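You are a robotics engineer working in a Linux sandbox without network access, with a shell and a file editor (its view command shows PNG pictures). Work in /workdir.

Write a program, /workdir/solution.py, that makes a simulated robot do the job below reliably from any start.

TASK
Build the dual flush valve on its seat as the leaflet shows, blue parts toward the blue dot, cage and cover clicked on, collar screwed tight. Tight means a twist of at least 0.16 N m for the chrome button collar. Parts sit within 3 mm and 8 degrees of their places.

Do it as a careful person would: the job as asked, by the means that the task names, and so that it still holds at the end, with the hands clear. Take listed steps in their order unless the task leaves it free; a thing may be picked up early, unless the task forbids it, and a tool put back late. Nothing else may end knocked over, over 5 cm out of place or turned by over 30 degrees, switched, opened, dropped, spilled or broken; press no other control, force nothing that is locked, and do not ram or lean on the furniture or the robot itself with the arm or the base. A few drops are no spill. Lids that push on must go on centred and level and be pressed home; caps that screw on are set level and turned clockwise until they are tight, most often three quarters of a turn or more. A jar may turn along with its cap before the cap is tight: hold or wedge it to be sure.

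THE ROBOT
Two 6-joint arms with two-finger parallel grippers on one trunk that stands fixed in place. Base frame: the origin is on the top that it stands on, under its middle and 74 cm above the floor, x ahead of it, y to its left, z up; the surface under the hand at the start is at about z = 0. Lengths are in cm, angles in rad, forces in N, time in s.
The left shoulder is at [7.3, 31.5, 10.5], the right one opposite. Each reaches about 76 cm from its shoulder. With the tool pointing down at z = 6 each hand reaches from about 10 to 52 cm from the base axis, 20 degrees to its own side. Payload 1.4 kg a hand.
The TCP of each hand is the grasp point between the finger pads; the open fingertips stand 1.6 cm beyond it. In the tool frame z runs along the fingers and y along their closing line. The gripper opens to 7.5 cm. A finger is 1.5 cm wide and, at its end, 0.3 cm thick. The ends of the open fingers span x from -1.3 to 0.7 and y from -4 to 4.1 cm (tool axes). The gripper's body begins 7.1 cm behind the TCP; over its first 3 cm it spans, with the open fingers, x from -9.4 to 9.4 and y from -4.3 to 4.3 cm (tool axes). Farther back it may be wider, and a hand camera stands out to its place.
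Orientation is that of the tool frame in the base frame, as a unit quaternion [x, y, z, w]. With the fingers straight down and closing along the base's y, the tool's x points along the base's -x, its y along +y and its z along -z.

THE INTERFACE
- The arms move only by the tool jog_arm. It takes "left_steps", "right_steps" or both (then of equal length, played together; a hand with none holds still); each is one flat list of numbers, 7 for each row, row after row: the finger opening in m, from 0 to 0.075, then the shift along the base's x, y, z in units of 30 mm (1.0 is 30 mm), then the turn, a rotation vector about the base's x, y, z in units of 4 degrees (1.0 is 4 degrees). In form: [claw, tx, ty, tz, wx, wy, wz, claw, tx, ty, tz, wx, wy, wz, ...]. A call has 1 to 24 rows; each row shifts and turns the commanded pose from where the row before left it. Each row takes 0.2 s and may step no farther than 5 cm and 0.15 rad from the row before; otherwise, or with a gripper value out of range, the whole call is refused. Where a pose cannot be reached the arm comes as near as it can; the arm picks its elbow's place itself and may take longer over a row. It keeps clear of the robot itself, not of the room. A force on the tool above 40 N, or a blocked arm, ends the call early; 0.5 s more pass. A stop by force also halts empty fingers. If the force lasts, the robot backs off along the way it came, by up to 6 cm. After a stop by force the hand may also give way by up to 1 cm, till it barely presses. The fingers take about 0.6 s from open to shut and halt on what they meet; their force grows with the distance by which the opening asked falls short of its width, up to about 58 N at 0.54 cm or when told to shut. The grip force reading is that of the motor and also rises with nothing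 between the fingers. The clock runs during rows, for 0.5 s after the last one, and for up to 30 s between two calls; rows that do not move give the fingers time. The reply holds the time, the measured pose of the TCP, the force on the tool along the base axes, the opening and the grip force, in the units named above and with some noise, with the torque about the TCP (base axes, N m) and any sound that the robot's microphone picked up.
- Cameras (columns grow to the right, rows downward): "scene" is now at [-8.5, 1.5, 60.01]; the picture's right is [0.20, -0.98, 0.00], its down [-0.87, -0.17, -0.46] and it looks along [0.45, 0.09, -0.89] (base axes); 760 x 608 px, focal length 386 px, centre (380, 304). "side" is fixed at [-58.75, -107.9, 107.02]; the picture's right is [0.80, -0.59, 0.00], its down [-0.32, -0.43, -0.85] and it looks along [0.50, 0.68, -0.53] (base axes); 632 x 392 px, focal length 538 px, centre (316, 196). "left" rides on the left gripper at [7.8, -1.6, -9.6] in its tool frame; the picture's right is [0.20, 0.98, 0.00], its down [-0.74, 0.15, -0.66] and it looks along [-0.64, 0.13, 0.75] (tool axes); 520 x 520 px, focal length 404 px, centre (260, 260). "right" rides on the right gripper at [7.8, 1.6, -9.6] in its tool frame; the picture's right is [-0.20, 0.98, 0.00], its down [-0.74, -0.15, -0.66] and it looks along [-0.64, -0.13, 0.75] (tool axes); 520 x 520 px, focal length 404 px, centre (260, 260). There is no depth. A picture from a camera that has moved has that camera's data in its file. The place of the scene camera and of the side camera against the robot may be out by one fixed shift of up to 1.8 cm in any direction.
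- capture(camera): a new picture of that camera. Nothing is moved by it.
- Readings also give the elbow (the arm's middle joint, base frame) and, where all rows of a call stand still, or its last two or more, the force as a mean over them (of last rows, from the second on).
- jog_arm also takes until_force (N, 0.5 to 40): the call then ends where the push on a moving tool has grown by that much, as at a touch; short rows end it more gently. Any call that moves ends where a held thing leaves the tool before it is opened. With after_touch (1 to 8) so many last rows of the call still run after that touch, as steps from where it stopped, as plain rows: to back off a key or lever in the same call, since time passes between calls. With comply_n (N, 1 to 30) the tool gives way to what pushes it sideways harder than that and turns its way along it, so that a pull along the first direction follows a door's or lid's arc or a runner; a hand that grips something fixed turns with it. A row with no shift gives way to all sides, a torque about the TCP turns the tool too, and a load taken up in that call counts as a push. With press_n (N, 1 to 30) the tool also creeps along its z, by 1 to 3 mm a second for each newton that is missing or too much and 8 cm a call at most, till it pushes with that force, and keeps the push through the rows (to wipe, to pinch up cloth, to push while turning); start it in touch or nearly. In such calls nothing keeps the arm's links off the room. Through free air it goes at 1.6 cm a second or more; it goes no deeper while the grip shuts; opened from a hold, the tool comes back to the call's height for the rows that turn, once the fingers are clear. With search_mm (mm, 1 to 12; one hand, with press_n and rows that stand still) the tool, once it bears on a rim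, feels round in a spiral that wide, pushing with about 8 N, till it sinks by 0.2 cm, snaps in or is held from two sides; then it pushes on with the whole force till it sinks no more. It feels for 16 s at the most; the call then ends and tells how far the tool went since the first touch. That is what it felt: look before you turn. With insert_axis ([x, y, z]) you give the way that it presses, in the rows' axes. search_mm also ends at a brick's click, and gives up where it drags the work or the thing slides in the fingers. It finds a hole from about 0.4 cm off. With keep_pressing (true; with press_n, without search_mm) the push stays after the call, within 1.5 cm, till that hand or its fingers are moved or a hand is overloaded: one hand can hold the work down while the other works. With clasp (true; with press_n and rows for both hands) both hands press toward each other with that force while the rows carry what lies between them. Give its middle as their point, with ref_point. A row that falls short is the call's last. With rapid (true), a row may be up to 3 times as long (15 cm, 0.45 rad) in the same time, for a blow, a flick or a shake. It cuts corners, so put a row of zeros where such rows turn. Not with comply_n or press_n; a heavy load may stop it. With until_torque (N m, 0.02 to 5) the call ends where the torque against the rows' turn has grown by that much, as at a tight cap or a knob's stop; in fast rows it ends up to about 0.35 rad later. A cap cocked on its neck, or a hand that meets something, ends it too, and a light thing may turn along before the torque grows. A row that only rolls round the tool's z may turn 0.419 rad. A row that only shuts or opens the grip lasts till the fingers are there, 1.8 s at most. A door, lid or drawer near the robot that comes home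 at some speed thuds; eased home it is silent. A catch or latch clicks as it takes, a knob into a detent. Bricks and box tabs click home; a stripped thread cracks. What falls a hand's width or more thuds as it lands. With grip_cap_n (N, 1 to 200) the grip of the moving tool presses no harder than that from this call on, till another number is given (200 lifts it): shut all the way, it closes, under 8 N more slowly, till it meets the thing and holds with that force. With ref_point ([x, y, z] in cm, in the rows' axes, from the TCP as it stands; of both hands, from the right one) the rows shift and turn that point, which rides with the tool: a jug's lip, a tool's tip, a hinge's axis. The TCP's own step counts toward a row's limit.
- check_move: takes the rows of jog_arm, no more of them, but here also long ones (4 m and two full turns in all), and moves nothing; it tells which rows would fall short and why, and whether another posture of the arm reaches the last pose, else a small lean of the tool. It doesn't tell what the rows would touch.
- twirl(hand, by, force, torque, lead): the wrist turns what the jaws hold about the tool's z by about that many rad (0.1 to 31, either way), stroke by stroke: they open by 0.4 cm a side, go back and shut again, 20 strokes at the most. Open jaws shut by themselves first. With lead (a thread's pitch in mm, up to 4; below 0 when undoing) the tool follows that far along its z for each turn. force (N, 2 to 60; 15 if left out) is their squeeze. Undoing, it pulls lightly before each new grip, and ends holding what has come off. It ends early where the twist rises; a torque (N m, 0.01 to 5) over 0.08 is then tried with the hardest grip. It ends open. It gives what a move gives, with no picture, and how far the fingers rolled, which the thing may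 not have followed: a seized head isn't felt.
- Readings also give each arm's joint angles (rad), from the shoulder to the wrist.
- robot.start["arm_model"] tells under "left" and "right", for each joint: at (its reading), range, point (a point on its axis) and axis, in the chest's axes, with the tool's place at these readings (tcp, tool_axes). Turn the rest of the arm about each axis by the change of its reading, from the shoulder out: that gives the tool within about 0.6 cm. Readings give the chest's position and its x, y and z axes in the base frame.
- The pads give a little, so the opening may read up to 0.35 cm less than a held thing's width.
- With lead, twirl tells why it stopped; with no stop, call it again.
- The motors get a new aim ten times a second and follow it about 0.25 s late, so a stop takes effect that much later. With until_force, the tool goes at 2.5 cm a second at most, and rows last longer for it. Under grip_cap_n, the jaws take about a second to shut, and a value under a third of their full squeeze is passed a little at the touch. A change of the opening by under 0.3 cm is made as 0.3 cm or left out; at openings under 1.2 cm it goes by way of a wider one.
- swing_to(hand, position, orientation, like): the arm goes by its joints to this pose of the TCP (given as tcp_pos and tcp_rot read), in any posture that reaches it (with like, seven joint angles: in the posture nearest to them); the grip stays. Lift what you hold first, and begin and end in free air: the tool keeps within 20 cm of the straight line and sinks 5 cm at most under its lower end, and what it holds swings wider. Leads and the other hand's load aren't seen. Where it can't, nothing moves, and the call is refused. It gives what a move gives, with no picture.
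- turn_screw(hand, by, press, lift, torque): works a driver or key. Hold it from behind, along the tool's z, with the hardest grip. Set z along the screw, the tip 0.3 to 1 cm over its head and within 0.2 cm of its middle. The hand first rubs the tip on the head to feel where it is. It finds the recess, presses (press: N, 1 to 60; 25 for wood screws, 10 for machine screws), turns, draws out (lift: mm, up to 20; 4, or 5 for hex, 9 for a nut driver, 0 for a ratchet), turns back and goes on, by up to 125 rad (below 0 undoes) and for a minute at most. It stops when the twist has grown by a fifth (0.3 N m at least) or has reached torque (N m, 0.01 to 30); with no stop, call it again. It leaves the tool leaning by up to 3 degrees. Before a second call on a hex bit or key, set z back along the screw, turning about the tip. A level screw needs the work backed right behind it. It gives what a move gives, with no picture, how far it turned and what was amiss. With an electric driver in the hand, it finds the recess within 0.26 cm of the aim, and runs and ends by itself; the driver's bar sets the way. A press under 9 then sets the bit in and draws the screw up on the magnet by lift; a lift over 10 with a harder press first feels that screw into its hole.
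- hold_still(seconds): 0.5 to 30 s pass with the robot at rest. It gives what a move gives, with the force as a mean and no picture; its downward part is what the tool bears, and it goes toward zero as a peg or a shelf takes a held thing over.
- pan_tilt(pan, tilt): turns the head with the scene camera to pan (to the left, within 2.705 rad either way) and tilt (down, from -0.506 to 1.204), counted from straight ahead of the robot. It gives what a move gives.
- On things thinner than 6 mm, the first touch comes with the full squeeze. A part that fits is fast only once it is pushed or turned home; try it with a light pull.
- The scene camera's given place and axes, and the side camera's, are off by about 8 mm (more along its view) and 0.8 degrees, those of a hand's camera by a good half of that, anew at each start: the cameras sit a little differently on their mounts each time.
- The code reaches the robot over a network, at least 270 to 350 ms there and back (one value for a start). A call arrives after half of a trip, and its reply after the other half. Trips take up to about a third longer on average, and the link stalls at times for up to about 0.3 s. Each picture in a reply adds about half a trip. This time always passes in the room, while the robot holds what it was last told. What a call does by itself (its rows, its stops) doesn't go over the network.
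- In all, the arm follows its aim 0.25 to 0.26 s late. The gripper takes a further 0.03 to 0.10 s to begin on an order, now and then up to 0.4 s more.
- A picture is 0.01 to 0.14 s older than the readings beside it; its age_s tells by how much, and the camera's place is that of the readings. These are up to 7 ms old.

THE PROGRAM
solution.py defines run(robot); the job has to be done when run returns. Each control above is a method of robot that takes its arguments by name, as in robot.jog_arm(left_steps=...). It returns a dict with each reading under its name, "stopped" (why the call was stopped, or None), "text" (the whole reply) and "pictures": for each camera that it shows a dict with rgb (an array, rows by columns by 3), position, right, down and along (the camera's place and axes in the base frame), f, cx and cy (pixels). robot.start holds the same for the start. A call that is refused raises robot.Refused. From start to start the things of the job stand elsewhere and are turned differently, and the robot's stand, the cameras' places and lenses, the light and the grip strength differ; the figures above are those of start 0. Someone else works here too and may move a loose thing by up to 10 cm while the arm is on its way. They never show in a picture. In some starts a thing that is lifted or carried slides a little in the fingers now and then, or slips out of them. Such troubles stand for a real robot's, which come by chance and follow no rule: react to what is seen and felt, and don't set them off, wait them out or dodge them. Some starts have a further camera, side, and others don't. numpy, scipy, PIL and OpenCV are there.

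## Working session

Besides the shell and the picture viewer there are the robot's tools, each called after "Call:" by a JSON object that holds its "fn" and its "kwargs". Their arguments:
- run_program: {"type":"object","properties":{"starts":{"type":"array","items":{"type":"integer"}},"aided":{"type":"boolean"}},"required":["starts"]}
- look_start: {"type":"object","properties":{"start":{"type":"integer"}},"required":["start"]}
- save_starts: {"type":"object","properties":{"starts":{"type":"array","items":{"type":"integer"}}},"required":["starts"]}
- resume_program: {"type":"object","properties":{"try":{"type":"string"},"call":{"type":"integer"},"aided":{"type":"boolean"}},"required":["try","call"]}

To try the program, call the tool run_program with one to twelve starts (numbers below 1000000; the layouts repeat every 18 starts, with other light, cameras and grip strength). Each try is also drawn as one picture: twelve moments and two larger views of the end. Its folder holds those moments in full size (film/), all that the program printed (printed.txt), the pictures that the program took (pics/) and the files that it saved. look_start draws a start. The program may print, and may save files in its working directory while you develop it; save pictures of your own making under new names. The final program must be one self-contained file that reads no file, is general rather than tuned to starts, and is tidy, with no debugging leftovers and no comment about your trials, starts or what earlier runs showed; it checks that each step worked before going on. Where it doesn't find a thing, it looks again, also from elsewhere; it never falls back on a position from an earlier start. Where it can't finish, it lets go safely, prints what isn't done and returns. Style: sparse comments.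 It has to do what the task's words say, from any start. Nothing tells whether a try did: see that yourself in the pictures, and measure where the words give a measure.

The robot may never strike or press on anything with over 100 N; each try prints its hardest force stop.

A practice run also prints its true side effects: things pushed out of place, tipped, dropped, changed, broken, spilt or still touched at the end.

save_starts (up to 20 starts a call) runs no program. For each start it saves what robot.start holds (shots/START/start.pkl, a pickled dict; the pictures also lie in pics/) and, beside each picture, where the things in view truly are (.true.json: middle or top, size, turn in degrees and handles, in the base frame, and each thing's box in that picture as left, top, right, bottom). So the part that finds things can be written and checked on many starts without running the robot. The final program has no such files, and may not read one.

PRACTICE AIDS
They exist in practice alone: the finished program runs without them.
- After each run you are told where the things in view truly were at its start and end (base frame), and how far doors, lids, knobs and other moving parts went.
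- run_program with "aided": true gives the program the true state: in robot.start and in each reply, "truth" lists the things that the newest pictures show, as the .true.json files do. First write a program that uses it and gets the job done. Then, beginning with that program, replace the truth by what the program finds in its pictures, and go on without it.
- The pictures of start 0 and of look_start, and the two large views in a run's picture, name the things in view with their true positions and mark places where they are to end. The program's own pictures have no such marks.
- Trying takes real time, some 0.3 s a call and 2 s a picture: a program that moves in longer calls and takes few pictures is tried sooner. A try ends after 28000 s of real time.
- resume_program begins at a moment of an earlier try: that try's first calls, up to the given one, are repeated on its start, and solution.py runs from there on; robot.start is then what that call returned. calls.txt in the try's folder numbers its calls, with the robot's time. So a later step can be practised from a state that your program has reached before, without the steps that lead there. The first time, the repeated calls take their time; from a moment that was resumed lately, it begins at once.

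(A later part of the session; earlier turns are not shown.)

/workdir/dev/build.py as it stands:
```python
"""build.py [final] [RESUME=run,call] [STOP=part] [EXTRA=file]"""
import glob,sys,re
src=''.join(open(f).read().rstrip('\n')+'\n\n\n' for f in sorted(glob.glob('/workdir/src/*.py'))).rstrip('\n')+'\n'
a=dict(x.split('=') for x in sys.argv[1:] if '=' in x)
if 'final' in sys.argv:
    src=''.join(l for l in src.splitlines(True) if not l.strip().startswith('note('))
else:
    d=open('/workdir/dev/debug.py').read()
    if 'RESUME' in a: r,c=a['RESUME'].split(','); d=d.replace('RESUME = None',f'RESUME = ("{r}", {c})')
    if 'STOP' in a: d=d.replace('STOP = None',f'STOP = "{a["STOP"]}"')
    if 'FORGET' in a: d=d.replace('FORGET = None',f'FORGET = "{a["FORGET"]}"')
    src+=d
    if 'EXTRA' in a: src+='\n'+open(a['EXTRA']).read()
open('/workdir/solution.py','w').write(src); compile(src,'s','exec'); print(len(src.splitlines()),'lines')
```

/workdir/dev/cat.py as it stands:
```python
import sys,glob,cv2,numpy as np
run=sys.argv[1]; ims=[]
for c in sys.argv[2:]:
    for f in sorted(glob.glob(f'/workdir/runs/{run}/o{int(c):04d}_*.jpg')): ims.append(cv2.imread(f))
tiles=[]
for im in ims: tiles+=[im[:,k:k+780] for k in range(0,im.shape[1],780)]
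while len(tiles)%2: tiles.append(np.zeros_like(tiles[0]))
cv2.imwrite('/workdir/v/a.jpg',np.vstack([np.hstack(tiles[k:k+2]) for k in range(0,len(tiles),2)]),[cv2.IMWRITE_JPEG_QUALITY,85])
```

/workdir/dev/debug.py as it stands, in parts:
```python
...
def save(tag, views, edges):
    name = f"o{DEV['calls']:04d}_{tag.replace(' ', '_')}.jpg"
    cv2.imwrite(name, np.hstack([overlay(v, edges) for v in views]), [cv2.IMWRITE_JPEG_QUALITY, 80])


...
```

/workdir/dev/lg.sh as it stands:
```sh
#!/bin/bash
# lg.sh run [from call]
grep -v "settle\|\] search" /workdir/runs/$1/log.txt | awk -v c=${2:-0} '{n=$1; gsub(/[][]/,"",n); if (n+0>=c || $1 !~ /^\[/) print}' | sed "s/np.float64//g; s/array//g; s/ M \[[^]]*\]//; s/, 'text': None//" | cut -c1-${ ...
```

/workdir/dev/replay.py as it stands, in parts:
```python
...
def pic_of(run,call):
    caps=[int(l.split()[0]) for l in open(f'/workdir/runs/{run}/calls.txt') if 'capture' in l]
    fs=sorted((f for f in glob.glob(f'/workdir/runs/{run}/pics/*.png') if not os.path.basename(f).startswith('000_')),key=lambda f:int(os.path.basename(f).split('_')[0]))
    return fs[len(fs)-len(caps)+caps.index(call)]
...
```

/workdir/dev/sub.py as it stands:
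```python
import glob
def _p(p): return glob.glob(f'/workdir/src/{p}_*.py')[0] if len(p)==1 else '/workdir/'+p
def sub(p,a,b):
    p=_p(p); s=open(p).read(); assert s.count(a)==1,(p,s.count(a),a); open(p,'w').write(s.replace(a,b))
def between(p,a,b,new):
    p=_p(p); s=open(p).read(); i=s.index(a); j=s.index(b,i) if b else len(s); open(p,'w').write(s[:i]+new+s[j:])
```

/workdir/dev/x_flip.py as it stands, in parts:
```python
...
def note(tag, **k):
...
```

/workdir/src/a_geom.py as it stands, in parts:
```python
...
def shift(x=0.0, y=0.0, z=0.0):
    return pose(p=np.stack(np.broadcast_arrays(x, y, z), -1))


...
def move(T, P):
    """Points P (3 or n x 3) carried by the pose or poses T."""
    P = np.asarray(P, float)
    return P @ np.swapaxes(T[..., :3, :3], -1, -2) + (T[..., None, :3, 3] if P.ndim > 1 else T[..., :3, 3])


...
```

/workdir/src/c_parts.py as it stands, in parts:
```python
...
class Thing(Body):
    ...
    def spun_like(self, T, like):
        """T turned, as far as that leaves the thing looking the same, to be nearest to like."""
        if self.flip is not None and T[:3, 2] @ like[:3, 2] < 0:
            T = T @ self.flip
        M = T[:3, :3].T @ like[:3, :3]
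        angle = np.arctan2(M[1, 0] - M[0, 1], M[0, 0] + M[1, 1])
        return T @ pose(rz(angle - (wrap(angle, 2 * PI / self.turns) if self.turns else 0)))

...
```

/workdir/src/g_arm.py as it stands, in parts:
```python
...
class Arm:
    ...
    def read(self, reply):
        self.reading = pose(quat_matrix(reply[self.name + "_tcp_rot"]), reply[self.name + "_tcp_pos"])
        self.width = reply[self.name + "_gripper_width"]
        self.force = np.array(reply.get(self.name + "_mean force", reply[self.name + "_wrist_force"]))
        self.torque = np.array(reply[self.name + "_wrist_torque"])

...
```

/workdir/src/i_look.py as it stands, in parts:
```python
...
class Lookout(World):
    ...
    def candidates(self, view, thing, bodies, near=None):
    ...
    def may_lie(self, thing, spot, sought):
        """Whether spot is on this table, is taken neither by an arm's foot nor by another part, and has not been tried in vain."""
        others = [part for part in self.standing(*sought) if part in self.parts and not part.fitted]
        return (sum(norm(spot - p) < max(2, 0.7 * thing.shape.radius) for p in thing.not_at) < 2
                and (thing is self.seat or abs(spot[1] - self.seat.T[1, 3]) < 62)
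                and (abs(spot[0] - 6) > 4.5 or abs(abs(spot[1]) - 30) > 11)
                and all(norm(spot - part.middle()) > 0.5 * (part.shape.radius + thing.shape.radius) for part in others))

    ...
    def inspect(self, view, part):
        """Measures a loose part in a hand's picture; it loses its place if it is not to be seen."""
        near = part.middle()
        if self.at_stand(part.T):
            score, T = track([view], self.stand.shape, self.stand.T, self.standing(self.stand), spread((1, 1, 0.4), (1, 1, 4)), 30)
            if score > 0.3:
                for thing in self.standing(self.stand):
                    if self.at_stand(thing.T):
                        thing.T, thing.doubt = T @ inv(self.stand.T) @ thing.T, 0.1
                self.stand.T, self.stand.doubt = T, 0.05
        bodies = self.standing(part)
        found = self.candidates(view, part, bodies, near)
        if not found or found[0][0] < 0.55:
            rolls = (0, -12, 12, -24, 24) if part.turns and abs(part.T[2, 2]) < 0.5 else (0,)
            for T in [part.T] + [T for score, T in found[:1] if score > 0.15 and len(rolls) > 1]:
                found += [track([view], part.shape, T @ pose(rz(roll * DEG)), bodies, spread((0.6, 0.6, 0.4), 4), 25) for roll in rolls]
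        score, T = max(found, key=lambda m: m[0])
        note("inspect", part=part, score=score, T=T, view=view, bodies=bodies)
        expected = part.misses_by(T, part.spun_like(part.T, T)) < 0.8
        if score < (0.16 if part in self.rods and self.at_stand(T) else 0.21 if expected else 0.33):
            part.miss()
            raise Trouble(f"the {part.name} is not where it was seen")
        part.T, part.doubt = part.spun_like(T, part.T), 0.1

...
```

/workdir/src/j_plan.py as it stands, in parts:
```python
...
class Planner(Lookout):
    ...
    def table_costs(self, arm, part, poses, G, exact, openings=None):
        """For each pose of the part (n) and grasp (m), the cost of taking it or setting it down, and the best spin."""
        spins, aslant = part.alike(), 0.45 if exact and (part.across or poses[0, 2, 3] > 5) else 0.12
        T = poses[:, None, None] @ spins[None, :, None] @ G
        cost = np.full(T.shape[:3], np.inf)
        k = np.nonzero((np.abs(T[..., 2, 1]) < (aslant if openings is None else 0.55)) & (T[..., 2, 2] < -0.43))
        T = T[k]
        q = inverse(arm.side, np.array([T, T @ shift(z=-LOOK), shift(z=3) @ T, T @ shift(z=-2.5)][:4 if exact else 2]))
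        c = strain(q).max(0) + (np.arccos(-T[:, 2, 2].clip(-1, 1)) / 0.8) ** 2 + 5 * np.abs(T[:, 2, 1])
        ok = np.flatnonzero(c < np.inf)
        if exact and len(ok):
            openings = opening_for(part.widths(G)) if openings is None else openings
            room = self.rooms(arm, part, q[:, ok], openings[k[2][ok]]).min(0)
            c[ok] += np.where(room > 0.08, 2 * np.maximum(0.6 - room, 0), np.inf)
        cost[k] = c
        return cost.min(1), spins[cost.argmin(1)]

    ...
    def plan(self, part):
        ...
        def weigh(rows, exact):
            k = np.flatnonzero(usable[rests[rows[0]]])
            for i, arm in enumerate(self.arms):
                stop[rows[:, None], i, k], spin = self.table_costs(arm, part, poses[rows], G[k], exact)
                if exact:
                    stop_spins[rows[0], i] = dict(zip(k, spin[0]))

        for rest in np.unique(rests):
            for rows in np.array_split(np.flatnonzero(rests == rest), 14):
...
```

```bash
cd /workdir && python3 dev/cat.py 049_start16 786 788 790 792 && cat src/f_find.py
```

```text
# ---------------------------------------------------------------- finding things

RIVAL = {BLUE: GREEN, GREEN: BLUE}


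def likeness(c, material, level=0.0):
    """How well tints c go with a face of this material; level runs from -1 (upright) to 1 (facing up)."""
    want = TINT[material]
    d = np.linalg.norm(c[..., :2] - want[:2], axis=-1) / (0.07 + 0.36 * norm(want[:2]))
    light = c[..., 2] - want[2] - 0.28 * level
    if material == TABLE:
        light = np.maximum(light, 0) * 1.1
    elif material == WOOD:
        d, light = d * 1.6, light * 1.3
    elif material == CHROME:
        d, light = (d * 0.7, np.minimum(light, 0) * 1.5) if level > 0 else (d * 0.5, np.maximum(light + 0.1, 0) * 1.2)
    return 1 / (1 + (d * d + (light / 0.42) ** 2) ** 2)


def table_mask(view, bodies):
    """The pixels that show the table and neither the robot nor one of the bodies."""
    c = tint(cv2.resize(view.smooth, None, fx=0.25, fy=0.25, interpolation=cv2.INTER_AREA)) - view.bias
    px = np.stack(np.meshgrid(np.arange(c.shape[1]), np.arange(c.shape[0])), -1) * 4 + 1.5
    ground = view.ground(px)
    near = (np.abs(ground[..., :2] - (30, 0)) < (50, 110)).all(-1)
    brown = cv2.erode(((likeness(c, TABLE) > 0.8) & near).astype(np.uint8), np.ones((3, 3)))
    _, labels, stats, _ = cv2.connectedComponentsWithStats(brown)
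    large = np.isin(labels, 1 + np.flatnonzero(stats[1:, 4] > 150))
    mask = np.zeros(c.shape[:2], np.uint8) if view.arm is None else near.astype(np.uint8)
    if large.any():
        cv2.fillConvexPoly(mask, cv2.convexHull(np.argwhere(large)[:, ::-1].astype(np.int32)), 1)
    taken = cast(view.scenery(bodies), view.T[:3, 3], view.rays(px.reshape(-1, 2)))[3] >= 0
    taken = (taken | view.hidden(ground.reshape(-1, 3))).reshape(mask.shape) | (px[..., 1] > view.size[1])
    mask[cv2.dilate(taken.astype(np.uint8), cv2.getStructuringElement(cv2.MORPH_CROSS, (3, 3))) > 0] = 0
    return cv2.resize(mask, view.rgb.shape[1::-1], interpolation=cv2.INTER_NEAREST) > 0


def blobs(view, mask, thing):
    """Middles and sizes (in pixels) of patches in the thing's colour that are large enough to be it."""
    c = tint(view.smooth) - view.bias
    colour = WHITE if thing.colour == CHROME else thing.colour
    like = np.maximum(likeness(c, colour, 1), likeness(c, colour, -0.5))
    patch = like > (np.maximum(0.6, likeness(c, TABLE) + 0.2) if colour == WOOD else 0.5)
    count, _, stats, middles = cv2.connectedComponentsWithStats(
        cv2.morphologyEx((patch & mask).astype(np.uint8), cv2.MORPH_CLOSE, np.ones((3, 3))))
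    found = []
    for (x, y, w, h, area), middle in zip(stats[1:], middles[1:]):
        scale = view.f / norm(view.ground(middle, 1.0) - view.T[:3, 3])
        least = 0.012 if thing.colour == CHROME else 0.06
        if area > max(5, least * (thing.shape.radius * scale) ** 2) and max(w, h) < 24 * scale:
            found.append((area / scale ** 2, np.array([x + w / 2, y + h / 2]), max(w, h) / 2))
    return [b[1:] for b in sorted(found, key=lambda b: -b[0])[:14]]


def colour_matches(view, mask, thing, rest, middle, size):
    """Poses of the thing, resting near a patch, with how well the picture's colours bear each out."""
    height = move(rest, thing.shape.middle)[2]
    spot = view.ground(middle, height)
    scale = view.f / ((spot - view.T[:3, 3]) @ view.T[:3, 2])
    radius = thing.shape.radius * scale
    step = max(1.0, radius / 18)
    n = int(1.2 * radius / step) + 4
    m = n + int((abs(size - 0.8 * radius) + 0.3 * radius) / step) + 2
    small, wide = (middle + step * np.stack(np.meshgrid(g, g), -1) for g in (np.arange(-n, n + 1), np.arange(-m, m + 1)))
    c = tint(view.sample(wide)) - view.bias
    clear = cv2.remap(mask.astype(np.uint8), wide.astype(np.float32), None, cv2.INTER_NEAREST) > 0
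    maps, found = {}, []

    def mean_likeness(where, material, level):
        if (material, level) not in maps:
            maps[material, level] = np.where(clear, likeness(c, material, level), 0.4).astype(np.float32)
        return cv2.matchTemplate(maps[material, level], where.astype(np.float32), cv2.TM_CCORR) / where.sum()

    upright = abs(rest[2, 2]) > 0.99
    count = (1 if thing.turns == 0 else 24 // thing.turns) if upright else 24
    rays = view.rays(small.reshape(-1, 2))
    for yaw in np.arange(count) * 15 * DEG:
        T = pose(rz(yaw), spot * [1, 1, 0]) @ rest
        _, material, normal, owner = (a.reshape(small.shape[:2] + a.shape[1:]) for a in cast([Body(thing.shape, T)], view.T[:3, 3], rays))
        inside = (owner >= 0).astype(np.uint8)
        around = cv2.dilate(inside, np.ones((7, 7))) > cv2.dilate(inside, np.ones((3, 3)))
        faces = [(around, TABLE, 0)] + [((inside > 0) & (material == k) & ((normal[..., 2] > 0.45) == (level > 0)), k, level)
                                        for k in np.unique(material[inside > 0]) for level in (-1, 1)]
        faces = [(np.sqrt(face[0].sum()) * (2.5 if face[1] in (BLUE, GREEN) else 1), mean_likeness(*face))
                 for face in faces if face[0].sum() > 3]
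        score = np.exp(sum(w * np.log(0.1 + 0.9 * np.maximum(s, 0)) for w, s in faces) / sum(w for w, _ in faces))
        row, column = np.unravel_index(score.argmax(), score.shape)
        found.append((score[row, column], pose(rz(yaw), view.ground(wide[row + n, column + n], height) * [1, 1, 0]) @ rest))
    return found


def on_table(thing, rest, view):
    """The belief that the thing rests on the table, which a hand's camera may see a little too high or aslant."""
    give = 0.01 if view.arm is None else 0.4
    roll = 8 if abs(rest[1, 2]) > 0.9 else 2 * give
    return Tie(thing, spread((2, 2, give), (2 * give, roll, 15)), handle=inv(rest) @ shift(*move(rest, thing.shape.middle)))


def find(view, thing, bodies, near=None):
    """Poses on the table where the picture may show the thing, each after its score, the best first."""
    mask = table_mask(view, bodies)
    matches, found = [], []
    for middle, size in blobs(view, mask, thing):
        if near is None or norm((view.ground(middle, 1.0) - near)[:2]) < 16:
            for rest, odds in zip(thing.rests, thing.odds):
                best = sorted(colour_matches(view, mask, thing, rest, middle, size), key=lambda m: -m[0])[:2]
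                matches += [(score * odds, T, rest, odds) for score, T in best]
    for score, T, rest, odds in sorted(matches, key=lambda m: -m[0])[:7]:
        body = Body(thing.shape, T)
        px = max(3.0, 0.45 * view.f / norm(body.middle() - view.T[:3, 3]))
        edges, _ = fit([(view, body)], bodies + [body], [body], [on_table(body, rest, view)], (px, px / 2 + 1.5, 2))
        colour, in_sight = colour_support(view, body, bodies)
        score = max(score, np.sqrt(score * 0.9 * odds * colour))
        found.append((score * np.sqrt(edges[0].support()[0] * min(in_sight / 0.6, 1)), body.T))
    return sorted(found, key=lambda m: -m[0])


def colour_support(view, body, bodies):
    """How well the picture's colours go with the body, and the share of it that is in sight; 0 if blue and green are swapped."""
    corners = view.project(move(body.T, body.shape.points))
    px = np.stack(np.meshgrid(*np.linspace(corners.min(0), corners.max(0), 36).T), -1).reshape(-1, 2)
    eye, rays = view.T[:3, 3], view.rays(px)
    dist, material, normal, owner = cast([body], eye, rays)
    seen = (owner == 0) & view.inside(px) & ~view.hidden(eye + rays * dist[:, None])
    seen &= cast(view.scenery([b for b in bodies if b is not body]), eye, rays)[0] > dist - 0.05
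    if seen.sum() < 5:
        return 0.0, 0.0
    c = tint(view.sample(px)) - view.bias
    scores, weights = [], []
    for k in np.unique(material[seen]):
        face = c[seen & (material == k)]
        own, swapped = (np.max([likeness(face, m, level) for level in (-2, -1, 0, 1)], 0).mean() for m in (k, RIVAL.get(k, k)))
        if len(face) > 8 and swapped > own + 0.4:
            return 0.0, 0.0
        scores.append(own)
        weights.append(np.sqrt(len(face)) * (2.5 if k in (BLUE, GREEN) else 1))
    return float(np.exp(np.average(np.log(0.1 + 0.9 * np.array(scores)), weights=weights))), seen.sum() / (owner == 0).sum()


def track(views, shape, T, bodies, give, reach, handle=None):
    """The pose near T, within about give, that fits the pictures best, after its score."""
    body = Body(shape, T)
    bodies = bodies + [body]
    tie = Tie(body, give, handle=handle)
    shift_body(views[0], body, bodies, reach)
    edges, _ = fit([(view, body) for view in views], bodies, [body], [tie], (min(reach, 9), 5, 2.5))
    return score_of(edges, bodies), body.T


def support_of(edges):
    shares, amounts = np.array([e.support() for e in edges]).T
    return float(shares @ amounts / (amounts.sum() + 1e-6))


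def score_of(edges, bodies):
    """How well the pictures' edges and colours bear out a fitted body."""
    shares, amounts = np.array([e.support() for e in edges]).T
    colours = np.array([colour_support(e.view, e.body, bodies)[0] for e in edges])
    return float(0.9 * (colours * np.sqrt(shares)) @ amounts / (amounts.sum() + 1e-6))


def tilts(step):
    """Turns that point the z axis in all directions, about step apart."""
    leans = np.linspace(0, PI, int(PI / step) + 1)
    return np.array([rz(heading) @ ry(lean) @ rz(-heading) for lean in leans
                     for heading in np.linspace(0, 2 * PI, int(2 * PI * np.sin(lean) / step) + 1, endpoint=False)])


@lru_cache(maxsize=None)
def skin(shape):
    """Points spread over the outside of a shape, from its middle, with their normals and materials."""
    random, found = np.random.default_rng(0), []
    for eye in 40 * tilts(40 * DEG)[:, :, 2]:
        rays = unit(random.uniform(-shape.radius, shape.radius, (400, 3)) - eye)
        dist, material, normal, owner = cast([Body(shape, shift(*-shape.middle))], eye, rays)
        found.append(np.c_[eye + rays * dist[:, None], normal, material][owner == 0])
    found = random.permutation(np.vstack(found))[:240]
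    return found[:, :3], found[:, 3:6], found[:, 6].astype(int)


class Oddness:
    """For each material, how much better it would explain the colours of a picture than the known bodies do."""

    def __init__(self, view, bodies):
        px = np.stack(np.meshgrid(*(np.arange(1, n, 2) for n in view.size)), -1)
        eye, rays = view.T[:3, 3], view.rays(px.reshape(-1, 2))
        dist, material, _, _ = cast(view.scenery(bodies), eye, rays)
        dist[view.hidden(eye + rays * np.minimum(dist, 45)[:, None])] = 0
        c, material = tint(view.sample(px)) - view.bias, material.reshape(px.shape[:2])
        like = np.log(0.15 + np.array([np.max([likeness(c, m, level) for level in (-2, -1, 0, 1)], 0) for m in range(len(TINT))]))
        known = np.max([like[m] - 9 + 9 * cv2.dilate(np.uint8(material == m), np.ones((3, 3))) for m in np.unique(material)], 0)
        self.view, self.gains, self.depth = view, like - known, dist.reshape(material.shape)

    def at(self, P, materials):
        px = self.view.project(P)
        column, row = np.moveaxis(np.clip(px // 2, 0, np.array(self.depth.shape[::-1]) - 1).astype(int), -1, 0)
        shown = self.view.inside(px) & (np.linalg.norm(P - self.view.T[:3, 3], axis=-1) < self.depth[row, column] + 0.4)
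        return self.gains[materials, row, column] * shown


def stray_poses(views, thing, bodies, centre):
    """Poses around centre, at any height and any way up, in which the thing would explain odd colours."""
    maps, (points, normals, materials), radius = [Oddness(view, bodies) for view in views], skin(thing.shape), thing.shape.radius
    spots = centre + np.stack(np.meshgrid(*[np.arange(-13, 13.1, 0.8)] * 2, np.arange(0.3, 19, 0.8)), -1).reshape(-1, 3)
    cloud = points[:40] * np.linspace(0.1, 0.8, 40)[:, None]
    odd = sum(np.sqrt(np.maximum(m.at(spots[:, None] + cloud, materials[:40]), 0).mean(1)) for m in maps)
    spins = rz(np.arange(0, 2 * PI / thing.turns, 24 * DEG)) if thing.turns else np.eye(3)[None]
    turns = (tilts((29 if thing.turns else 15) * DEG)[:, None] @ spins).reshape(-1, 3, 3)
    around = np.stack(np.meshgrid(*[np.arange(-2, 3) * max(0.15 * radius, 0.35)] * 3), -1).reshape(-1, 3)
    poses = []
    for _ in range(3):
        spot, found = spots[odd.argmax()], []
        odd[np.linalg.norm(spots - spot, axis=1) < max(0.5 * radius, 1.6)] = 0
        for R in turns:
            P, total = spot + points @ R.T, 0.0
            for m in maps:
                facing = normals @ R.T @ unit(m.view.T[:3, 3] - spot)
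                k = facing > 0.15
                total = total + m.at(P[k] + around[:, None], materials[k]) @ facing[k]
            total[P[:, 2].min() + around[:, 2] < -0.6] = -np.inf
            found.append((total.max(), pose(R, spot + around[total.argmax()]) @ shift(*-thing.shape.middle)))
        poses += sorted(found, key=lambda m: -m[0])[:8]
    return [T for _, T in sorted(poses, key=lambda m: -m[0])[:14]]


def streak(view, rod, T):
    """A score for a rod at T that is too thin for the picture to show its colour unmixed."""
    around = np.stack(np.meshgrid(*[np.arange(-2, 2.1, 0.5)] * 2), -1).reshape(-1, 2)
    px = view.project(move(T, np.outer(np.linspace(2, 3.5, 4), UP)))[:, None] + around
    c = tint(view.sample(px))[..., :2] - view.bias[:2] - TINT[TABLE, :2]
    u, v = want = TINT[rod.colour, :2] - TINT[TABLE, :2]
    share = (c @ want - 0.5 * np.abs(c @ (v, -u))) / (want @ want)
    return min(3 * (share.max(1).mean() - 0.2), 0.56) * view.inside(px).all(), T


def find_leaflet(view, leaflet, bodies):
    """The leaflet's pose, from where its pale face meets the table."""
    c = tint(view.smooth) - view.bias
    face = cv2.GaussianBlur(likeness(c, WHITE, 0.3) - likeness(c, TABLE), (0, 0), 1.5)
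    x, y, yaw = (g.ravel() for g in np.meshgrid(np.arange(42, 76, 0.7), np.arange(-45, 46, 1.0), np.arange(-24, 25, 2) * DEG))
    T = pose(rz(yaw), np.c_[x, y, 0 * x])
    along = np.linspace(-20, 20, 11)
    probes = ([(-9.2, a, 0.8) for a in along] + [(-9.65 + 0.58 * z, 20.2 * s, z) for z in (2, 5) for s in (-1, 1)],
              [(-10.8, a, 0) for a in along] + [(-9.65 + 0.58 * z, 22.2 * s, z) for z in (2, 5) for s in (-1, 1)])
    inner, outer = (np.clip(view.project(move(T, P)), 0, view.size - 1).astype(int) for P in probes)
    score = (face[inner[..., 1], inner[..., 0]] - face[outer[..., 1], outer[..., 0]]).mean(1) / 2
    body = Body(leaflet.shape, T[score.argmax()])
    fit([(view, body)], bodies + [body], [body], [on_table(body, np.eye(4), view)], (5, 3))
    return score.max(), body.T


def outline_shift(view, body, bodies, reach):
    """The ray to the body's middle, and the ray to where the picture shows it, within reach pixels."""
    edges, px = Edges(view, body, bodies), view.project(body.middle())
    return view.rays(px), view.rays(px + (edges.best_shift(reach, 1.5)[0] if len(edges.local) > 8 else 0))


def turn_view(view, body, bodies, reach):
    believed, seen = outline_shift(view, body, bodies, reach)
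    view.T = pose(turn_onto(seen, believed) @ view.T[:3, :3], view.T[:3, 3])


def shift_body(view, body, bodies, reach):
    believed, seen = outline_shift(view, body, bodies, reach)
    body.T = pose(p=(seen - believed) * norm(body.middle() - view.T[:3, 3])) @ body.T


def mount_from_fingers(views, jaws, given):
    """Where a hand's camera sits in its tool frame, from its pictures of the fingers."""
    fingers = Body(jaws, np.eye(4))

    def fitted(view, start, rough):
        view = copy(view)
        view.T, view.screens, view.balls = start, [], view.balls[:0]
        if rough:
            believed, seen = outline_shift(view, fingers, [fingers], 55)
            view.T = pose(p=(believed - seen) * norm(start[:3, 3])) @ start
        tie = Tie(view, spread(0.8, 0.6), expected=given)
        edges, _ = fit([(view, fingers)], [fingers], [view], [tie], (20, 14, 9, 6, 4, 2.5)[3 - 3 * rough:], noise=2.0)
        return edges[0].support()[0], view.T

    depths = (0, 0.7, -0.7, 1.4, -1.4, 2.1, -2.1)
    starts = [fitted(views[k % len(views)], given @ shift(z=depth), True)[1] for k, depth in enumerate(2 * depths)]
    fits = max(([fitted(view, start, False) for view in views] for start in distinct(starts)), key=lambda f: sum(s for s, _ in f))
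    return nudge(given, np.median([gap(given, T) for _, T in fits], 0))


def distinct(poses):
    return [T for k, T in enumerate(poses) if all(norm(gap(T, before)[:3]) > 0.15 for before in poses[:k])]
```

View /workdir/v/a.jpg

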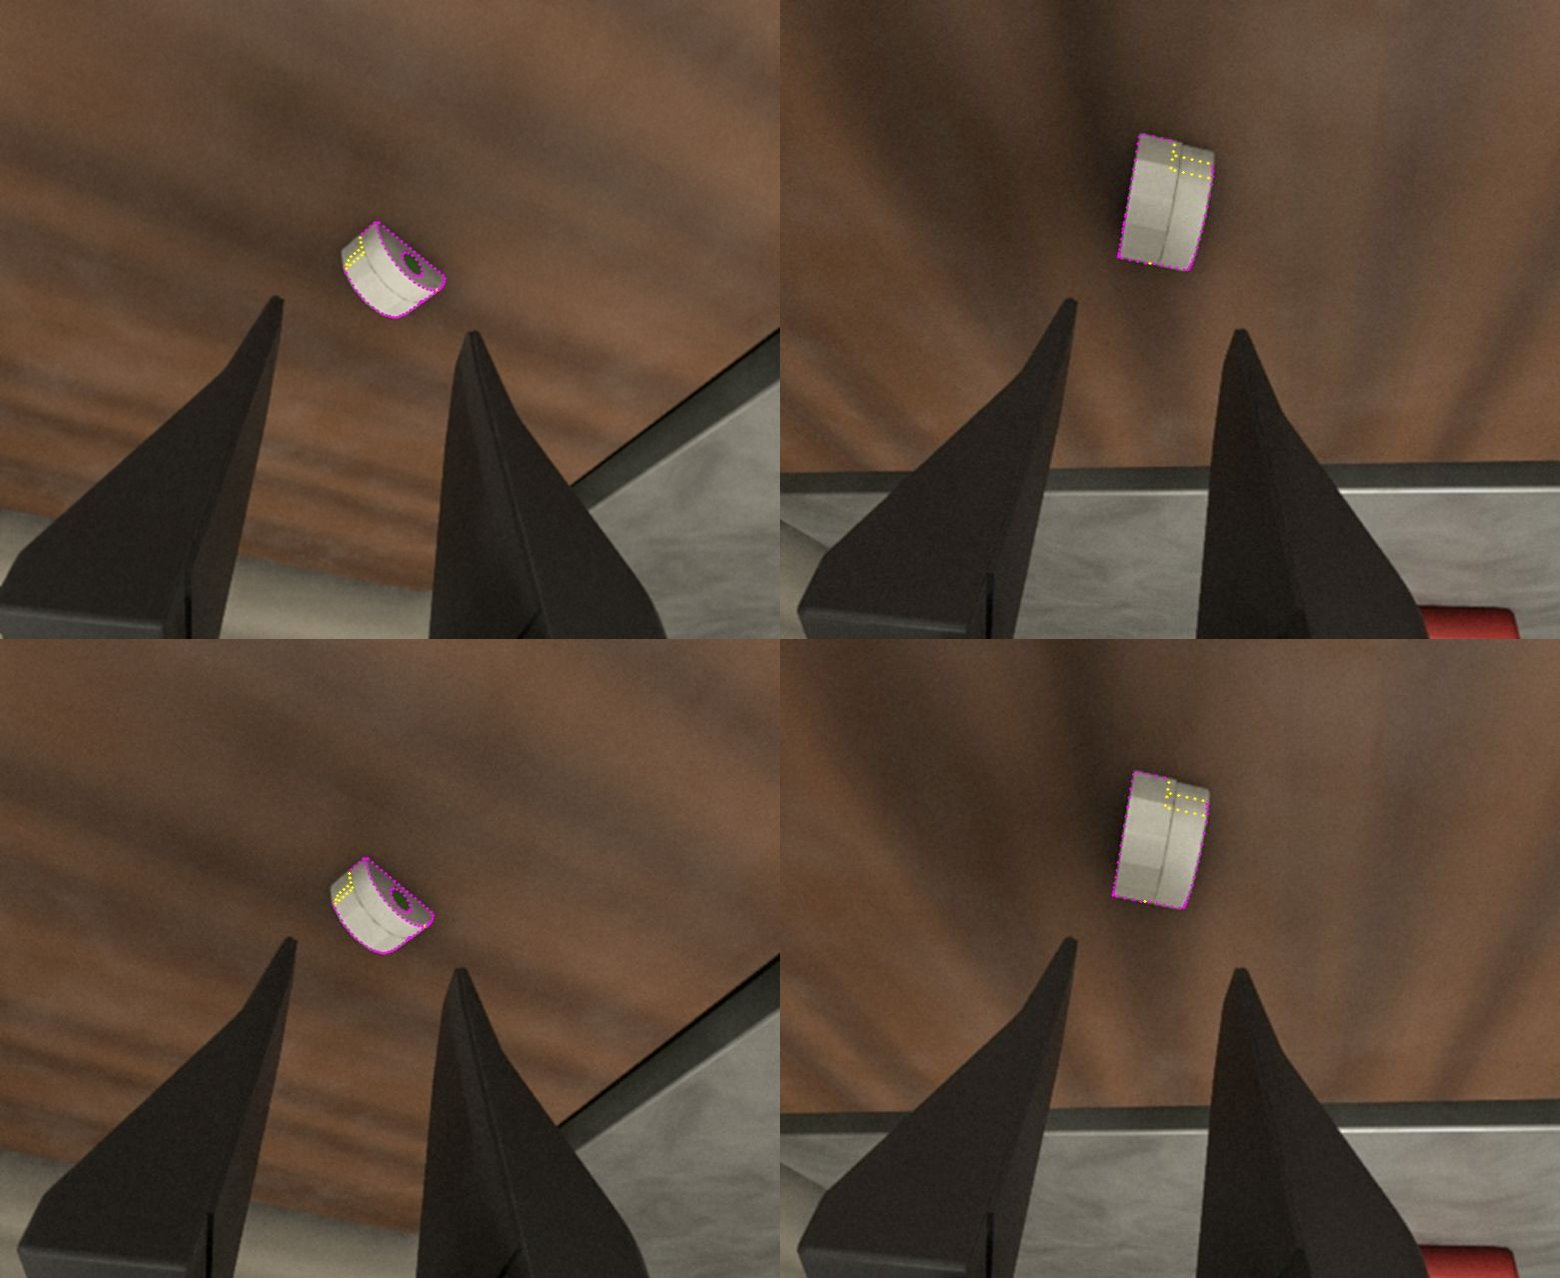

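```bash
cd /workdir && cat > dev/e8.py <<'EOF'
from sub import *
sub('i', """        found = self.candidates(view, part, bodies, near)
        if not found or found[0][0] < 0.55:
""", """        found = self.candidates(view, part, bodies, near)

        def same_way(T):
            return part.spun_like(T, part.T)[:3, 2] @ part.T[:3, 2] > -0.5

        if not found or found[0][0] < 0.55 or not same_way(found[0][1]):
""")
sub('i', """        score, T = max(found, key=lambda m: m[0])
        note("inspect", part=part, score=score, T=T, view=view, bodies=bodies)
""", """        score, T = max(found, key=lambda m: m[0] * (1 + 0.1 * same_way(m[1])))
        note("inspect", part=part, score=score, T=T, view=view, bodies=bodies)
""")
sub('j', """        T = poses[:, None, None] @ spins[None, :, None] @ G
        cost = np.full""", """        if exact:
            poses = shift(z=np.maximum(0.02 - move(poses, part.shape.points)[..., 2].min(1), 0)) @ poses
        T = poses[:, None, None] @ spins[None, :, None] @ G
        cost = np.full""")
EOF
cd dev && python3 e8.py && cd .. && python3 dev/build.py && dev/lg.sh 049_start15 196 220 | head -24; grep "\] search" runs/049_start15/log.txt | sed -n 4,30p | cut -c1-100
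```

```text
2762 lines
[196] placed lift tube own 0.65/173 0.43/97 base 0.50/77 0.48/22
[196]   result lift tube [-0.8 -1.4 1.9mm -0.4 0.5 -0.0deg]
[196] ===== cage 275s
[196] plan cage right cost 3.8+7.0 tilt -55 tcp z 6.35 at [ 54.87 -16.12   3.56]  [(([ 28., -39.]), (1.0))]
[198] inspect cage score 0.62 edges 0.68 484 moved [-2.0 -1.9 3.2mm 0.7 0.2 0.3deg] z 3.89
[202]   reach {'crept': ([-0.04,  0.03, -0.32])} [1.8 -0.0 0.5mm -0.0 -0.5 -0.2deg] F [0.4 0.  1.2] w 7.31
[203]   gripped {}  F [ 0.12 -0.28  1.32] w 5.38
[210]   sink {'rows': 9, 'gone': 0.61} [2.1 -1.8 -6.1mm -0.3 -1.4 0.0deg] F [-0.33 -0.27  2.09] w 5.38
[210]   set down {} [1.2 -0.5 5.7mm 0.1 0.5 0.2deg] F [-0.33 -0.27  2.09] w 5.38
[213] plan cage right cost 0.4+0.6 tilt 25 tcp z 8.47 at [ 28.16 -39.07   0.  ]  []
[216] inspect cage score 0.61 edges 0.75 351 moved [2.1 -2.2 4.2mm -0.8 -0.1 0.3deg] z 0.42
[219]   reach {'crept': ([0., 0., 0.])} [0.4 -1.2 -1.0mm 0.1 0.1 -0.3deg] F [-0.1  0.9  1. ] w 7.27
[220]   gripped {}  F [0.9  0.71 2.65] w 5.35
[223] DROP cage lean 79 z 7.9
[224] TROUBLE the cage was let go for practice
[243] TROUBLE the cage was not found
[255] stray cage [('0.05', [27.6, 7.0, 7.5], 4), ('0.04', [27.3, 7.5, 7.9], 3), ('0.04', [27.6, 7.9, 10.6], 10)]
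[255]    TRUTH ([43.1, -54.3, 5.2], 0, -53.0) seat [27.67  6.99]
[257] placed lift tube own 0.49/133 0.47/103 base 0.59/32 0.44/25
[257]   result lift tube [-0.3 -0.9 0.8mm -0.5 0.6 -0.0deg]
[334] TROUBLE the cage was not found
[345] stray cage [('0.05', [27.7, 6.3, 7.7], 2), ('0.05', [27.5, 6.6, 8.7], 4), ('0.04', [27.8, 6.8, 9.0], 3)]
[345]    TRUTH ([43.0, -54.3, 5.2], 0, -53.0) seat [27.67  6.99]
[347] placed lift tube own 0.52/167 0.31/97 base 0.50/75 0.47/22
[105] search {'low': {}}
[143] search {'low': {}}
[159] search {'low': {}}
[232] search {'low': {'cage': 0.0}}
[234] search {'low': {'cage': 0.0}}
[236] search {'low': {'cage': 0.0}}
[239] search {'low': {'cage': 0.0}}
[241] search {'low': {'cage': 0.0}}
[243] search {'low': {'cage': 0.0}}
[263] search {'low': {'cage': 0.0}}
[265] search {'low': {'cage': 0.0}}
[267] search {'low': {'cage': 0.0}}
[270] search {'low': {'cage': 0.0}}
[272] search {'low': {'cage': 0.0}}
[274] search {'low': {'cage': 0.0}}
[278] search {'low': {'cage': 0.0}}
[280] search {'low': {'cage': 0.0}}
[286] search {'low': {'cage': 0.0}}
[288] search {'low': {'cage': 0.0}}
[290] search {'low': {'cage': 0.0}}
[292] search {'low': {'cage': 0.0}}
[294] search {'low': {'cage': 0.0}}
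[296] search {'low': {'cage': 0.0}}
[298] search {'low': {'cage': 0.0}}
[300] search {'low': {'cage': 0.0}}
[302] search {'low': {'cage': 0.0}}
[305] search {'low': {'cage': 0.0}}
```

```bash
cd /workdir && cat > dev/t37.py <<'EOF'
exec(open('replay.py').read())
run='049_start15'
ims=[Image.open(pic_of(run,c)).convert('RGB').resize((608,520)) for c in (232,234,236,239)]
W=Image.new('RGB',(1216,1040))
for i,im in enumerate(ims): W.paste(im,(608*(i%2),520*(i//2)))
W.save('/workdir/v/a.jpg')
EOF
cd dev && python3 t37.py
```

```text
(no output)
```

View /workdir/v/a.jpg

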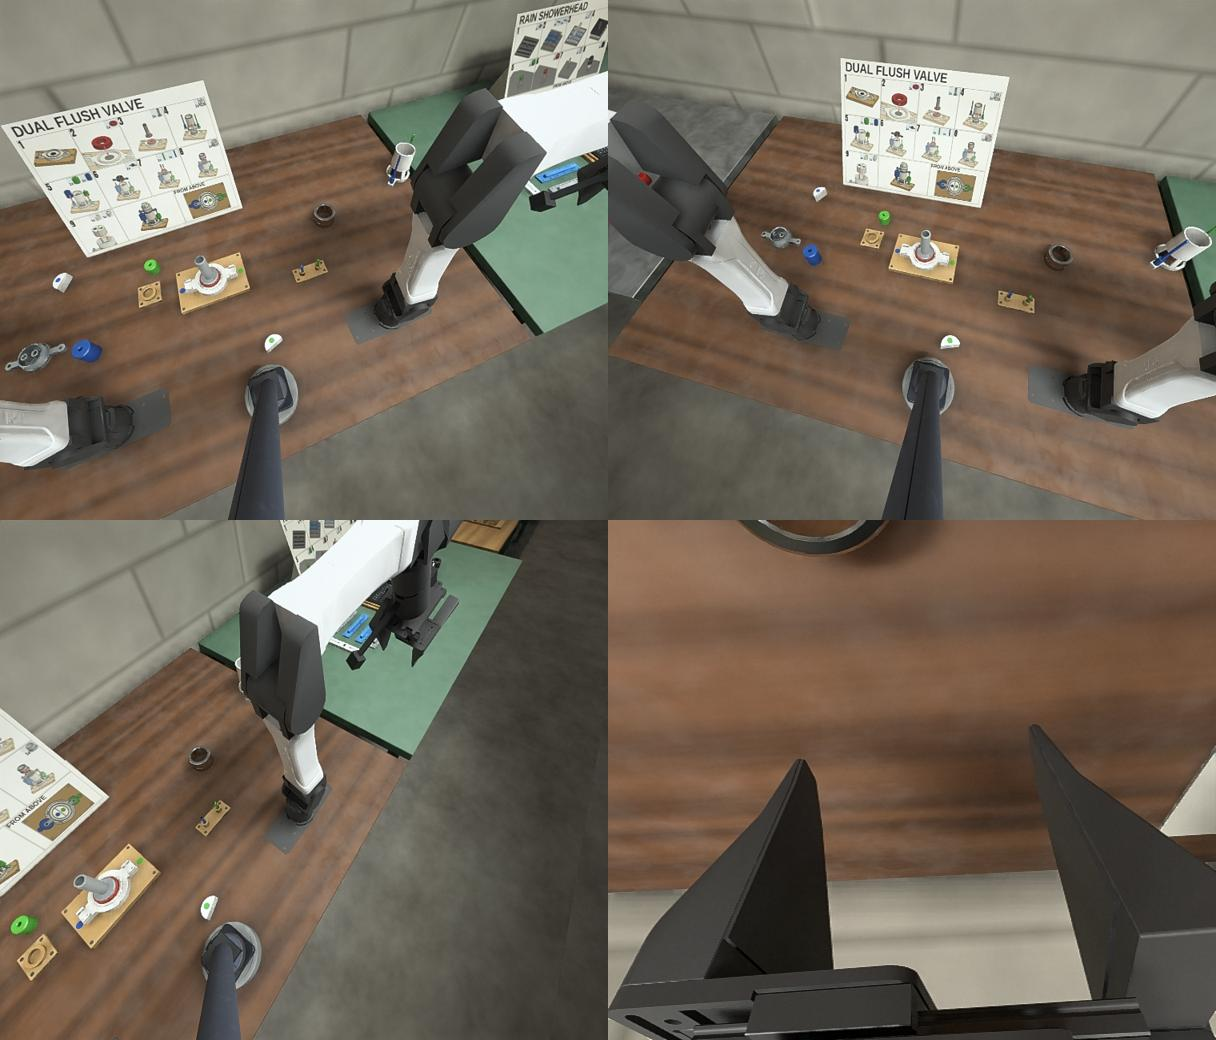

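```bash
cd /workdir && sed -i 's/abs(spot\[1\] - self.seat.T\[1, 3\]) < 62)/abs(spot[1] - self.seat.T[1, 3]) < 64)/' src/i_look.py && python3 dev/build.py && grep -c "practice" solution.py; rm -rf src_050; cp -r src src_050; df -h /workdir | tail -1
```

```text
2762 lines
0
/dev/vda        252G  6.0G   76G   8% /
```

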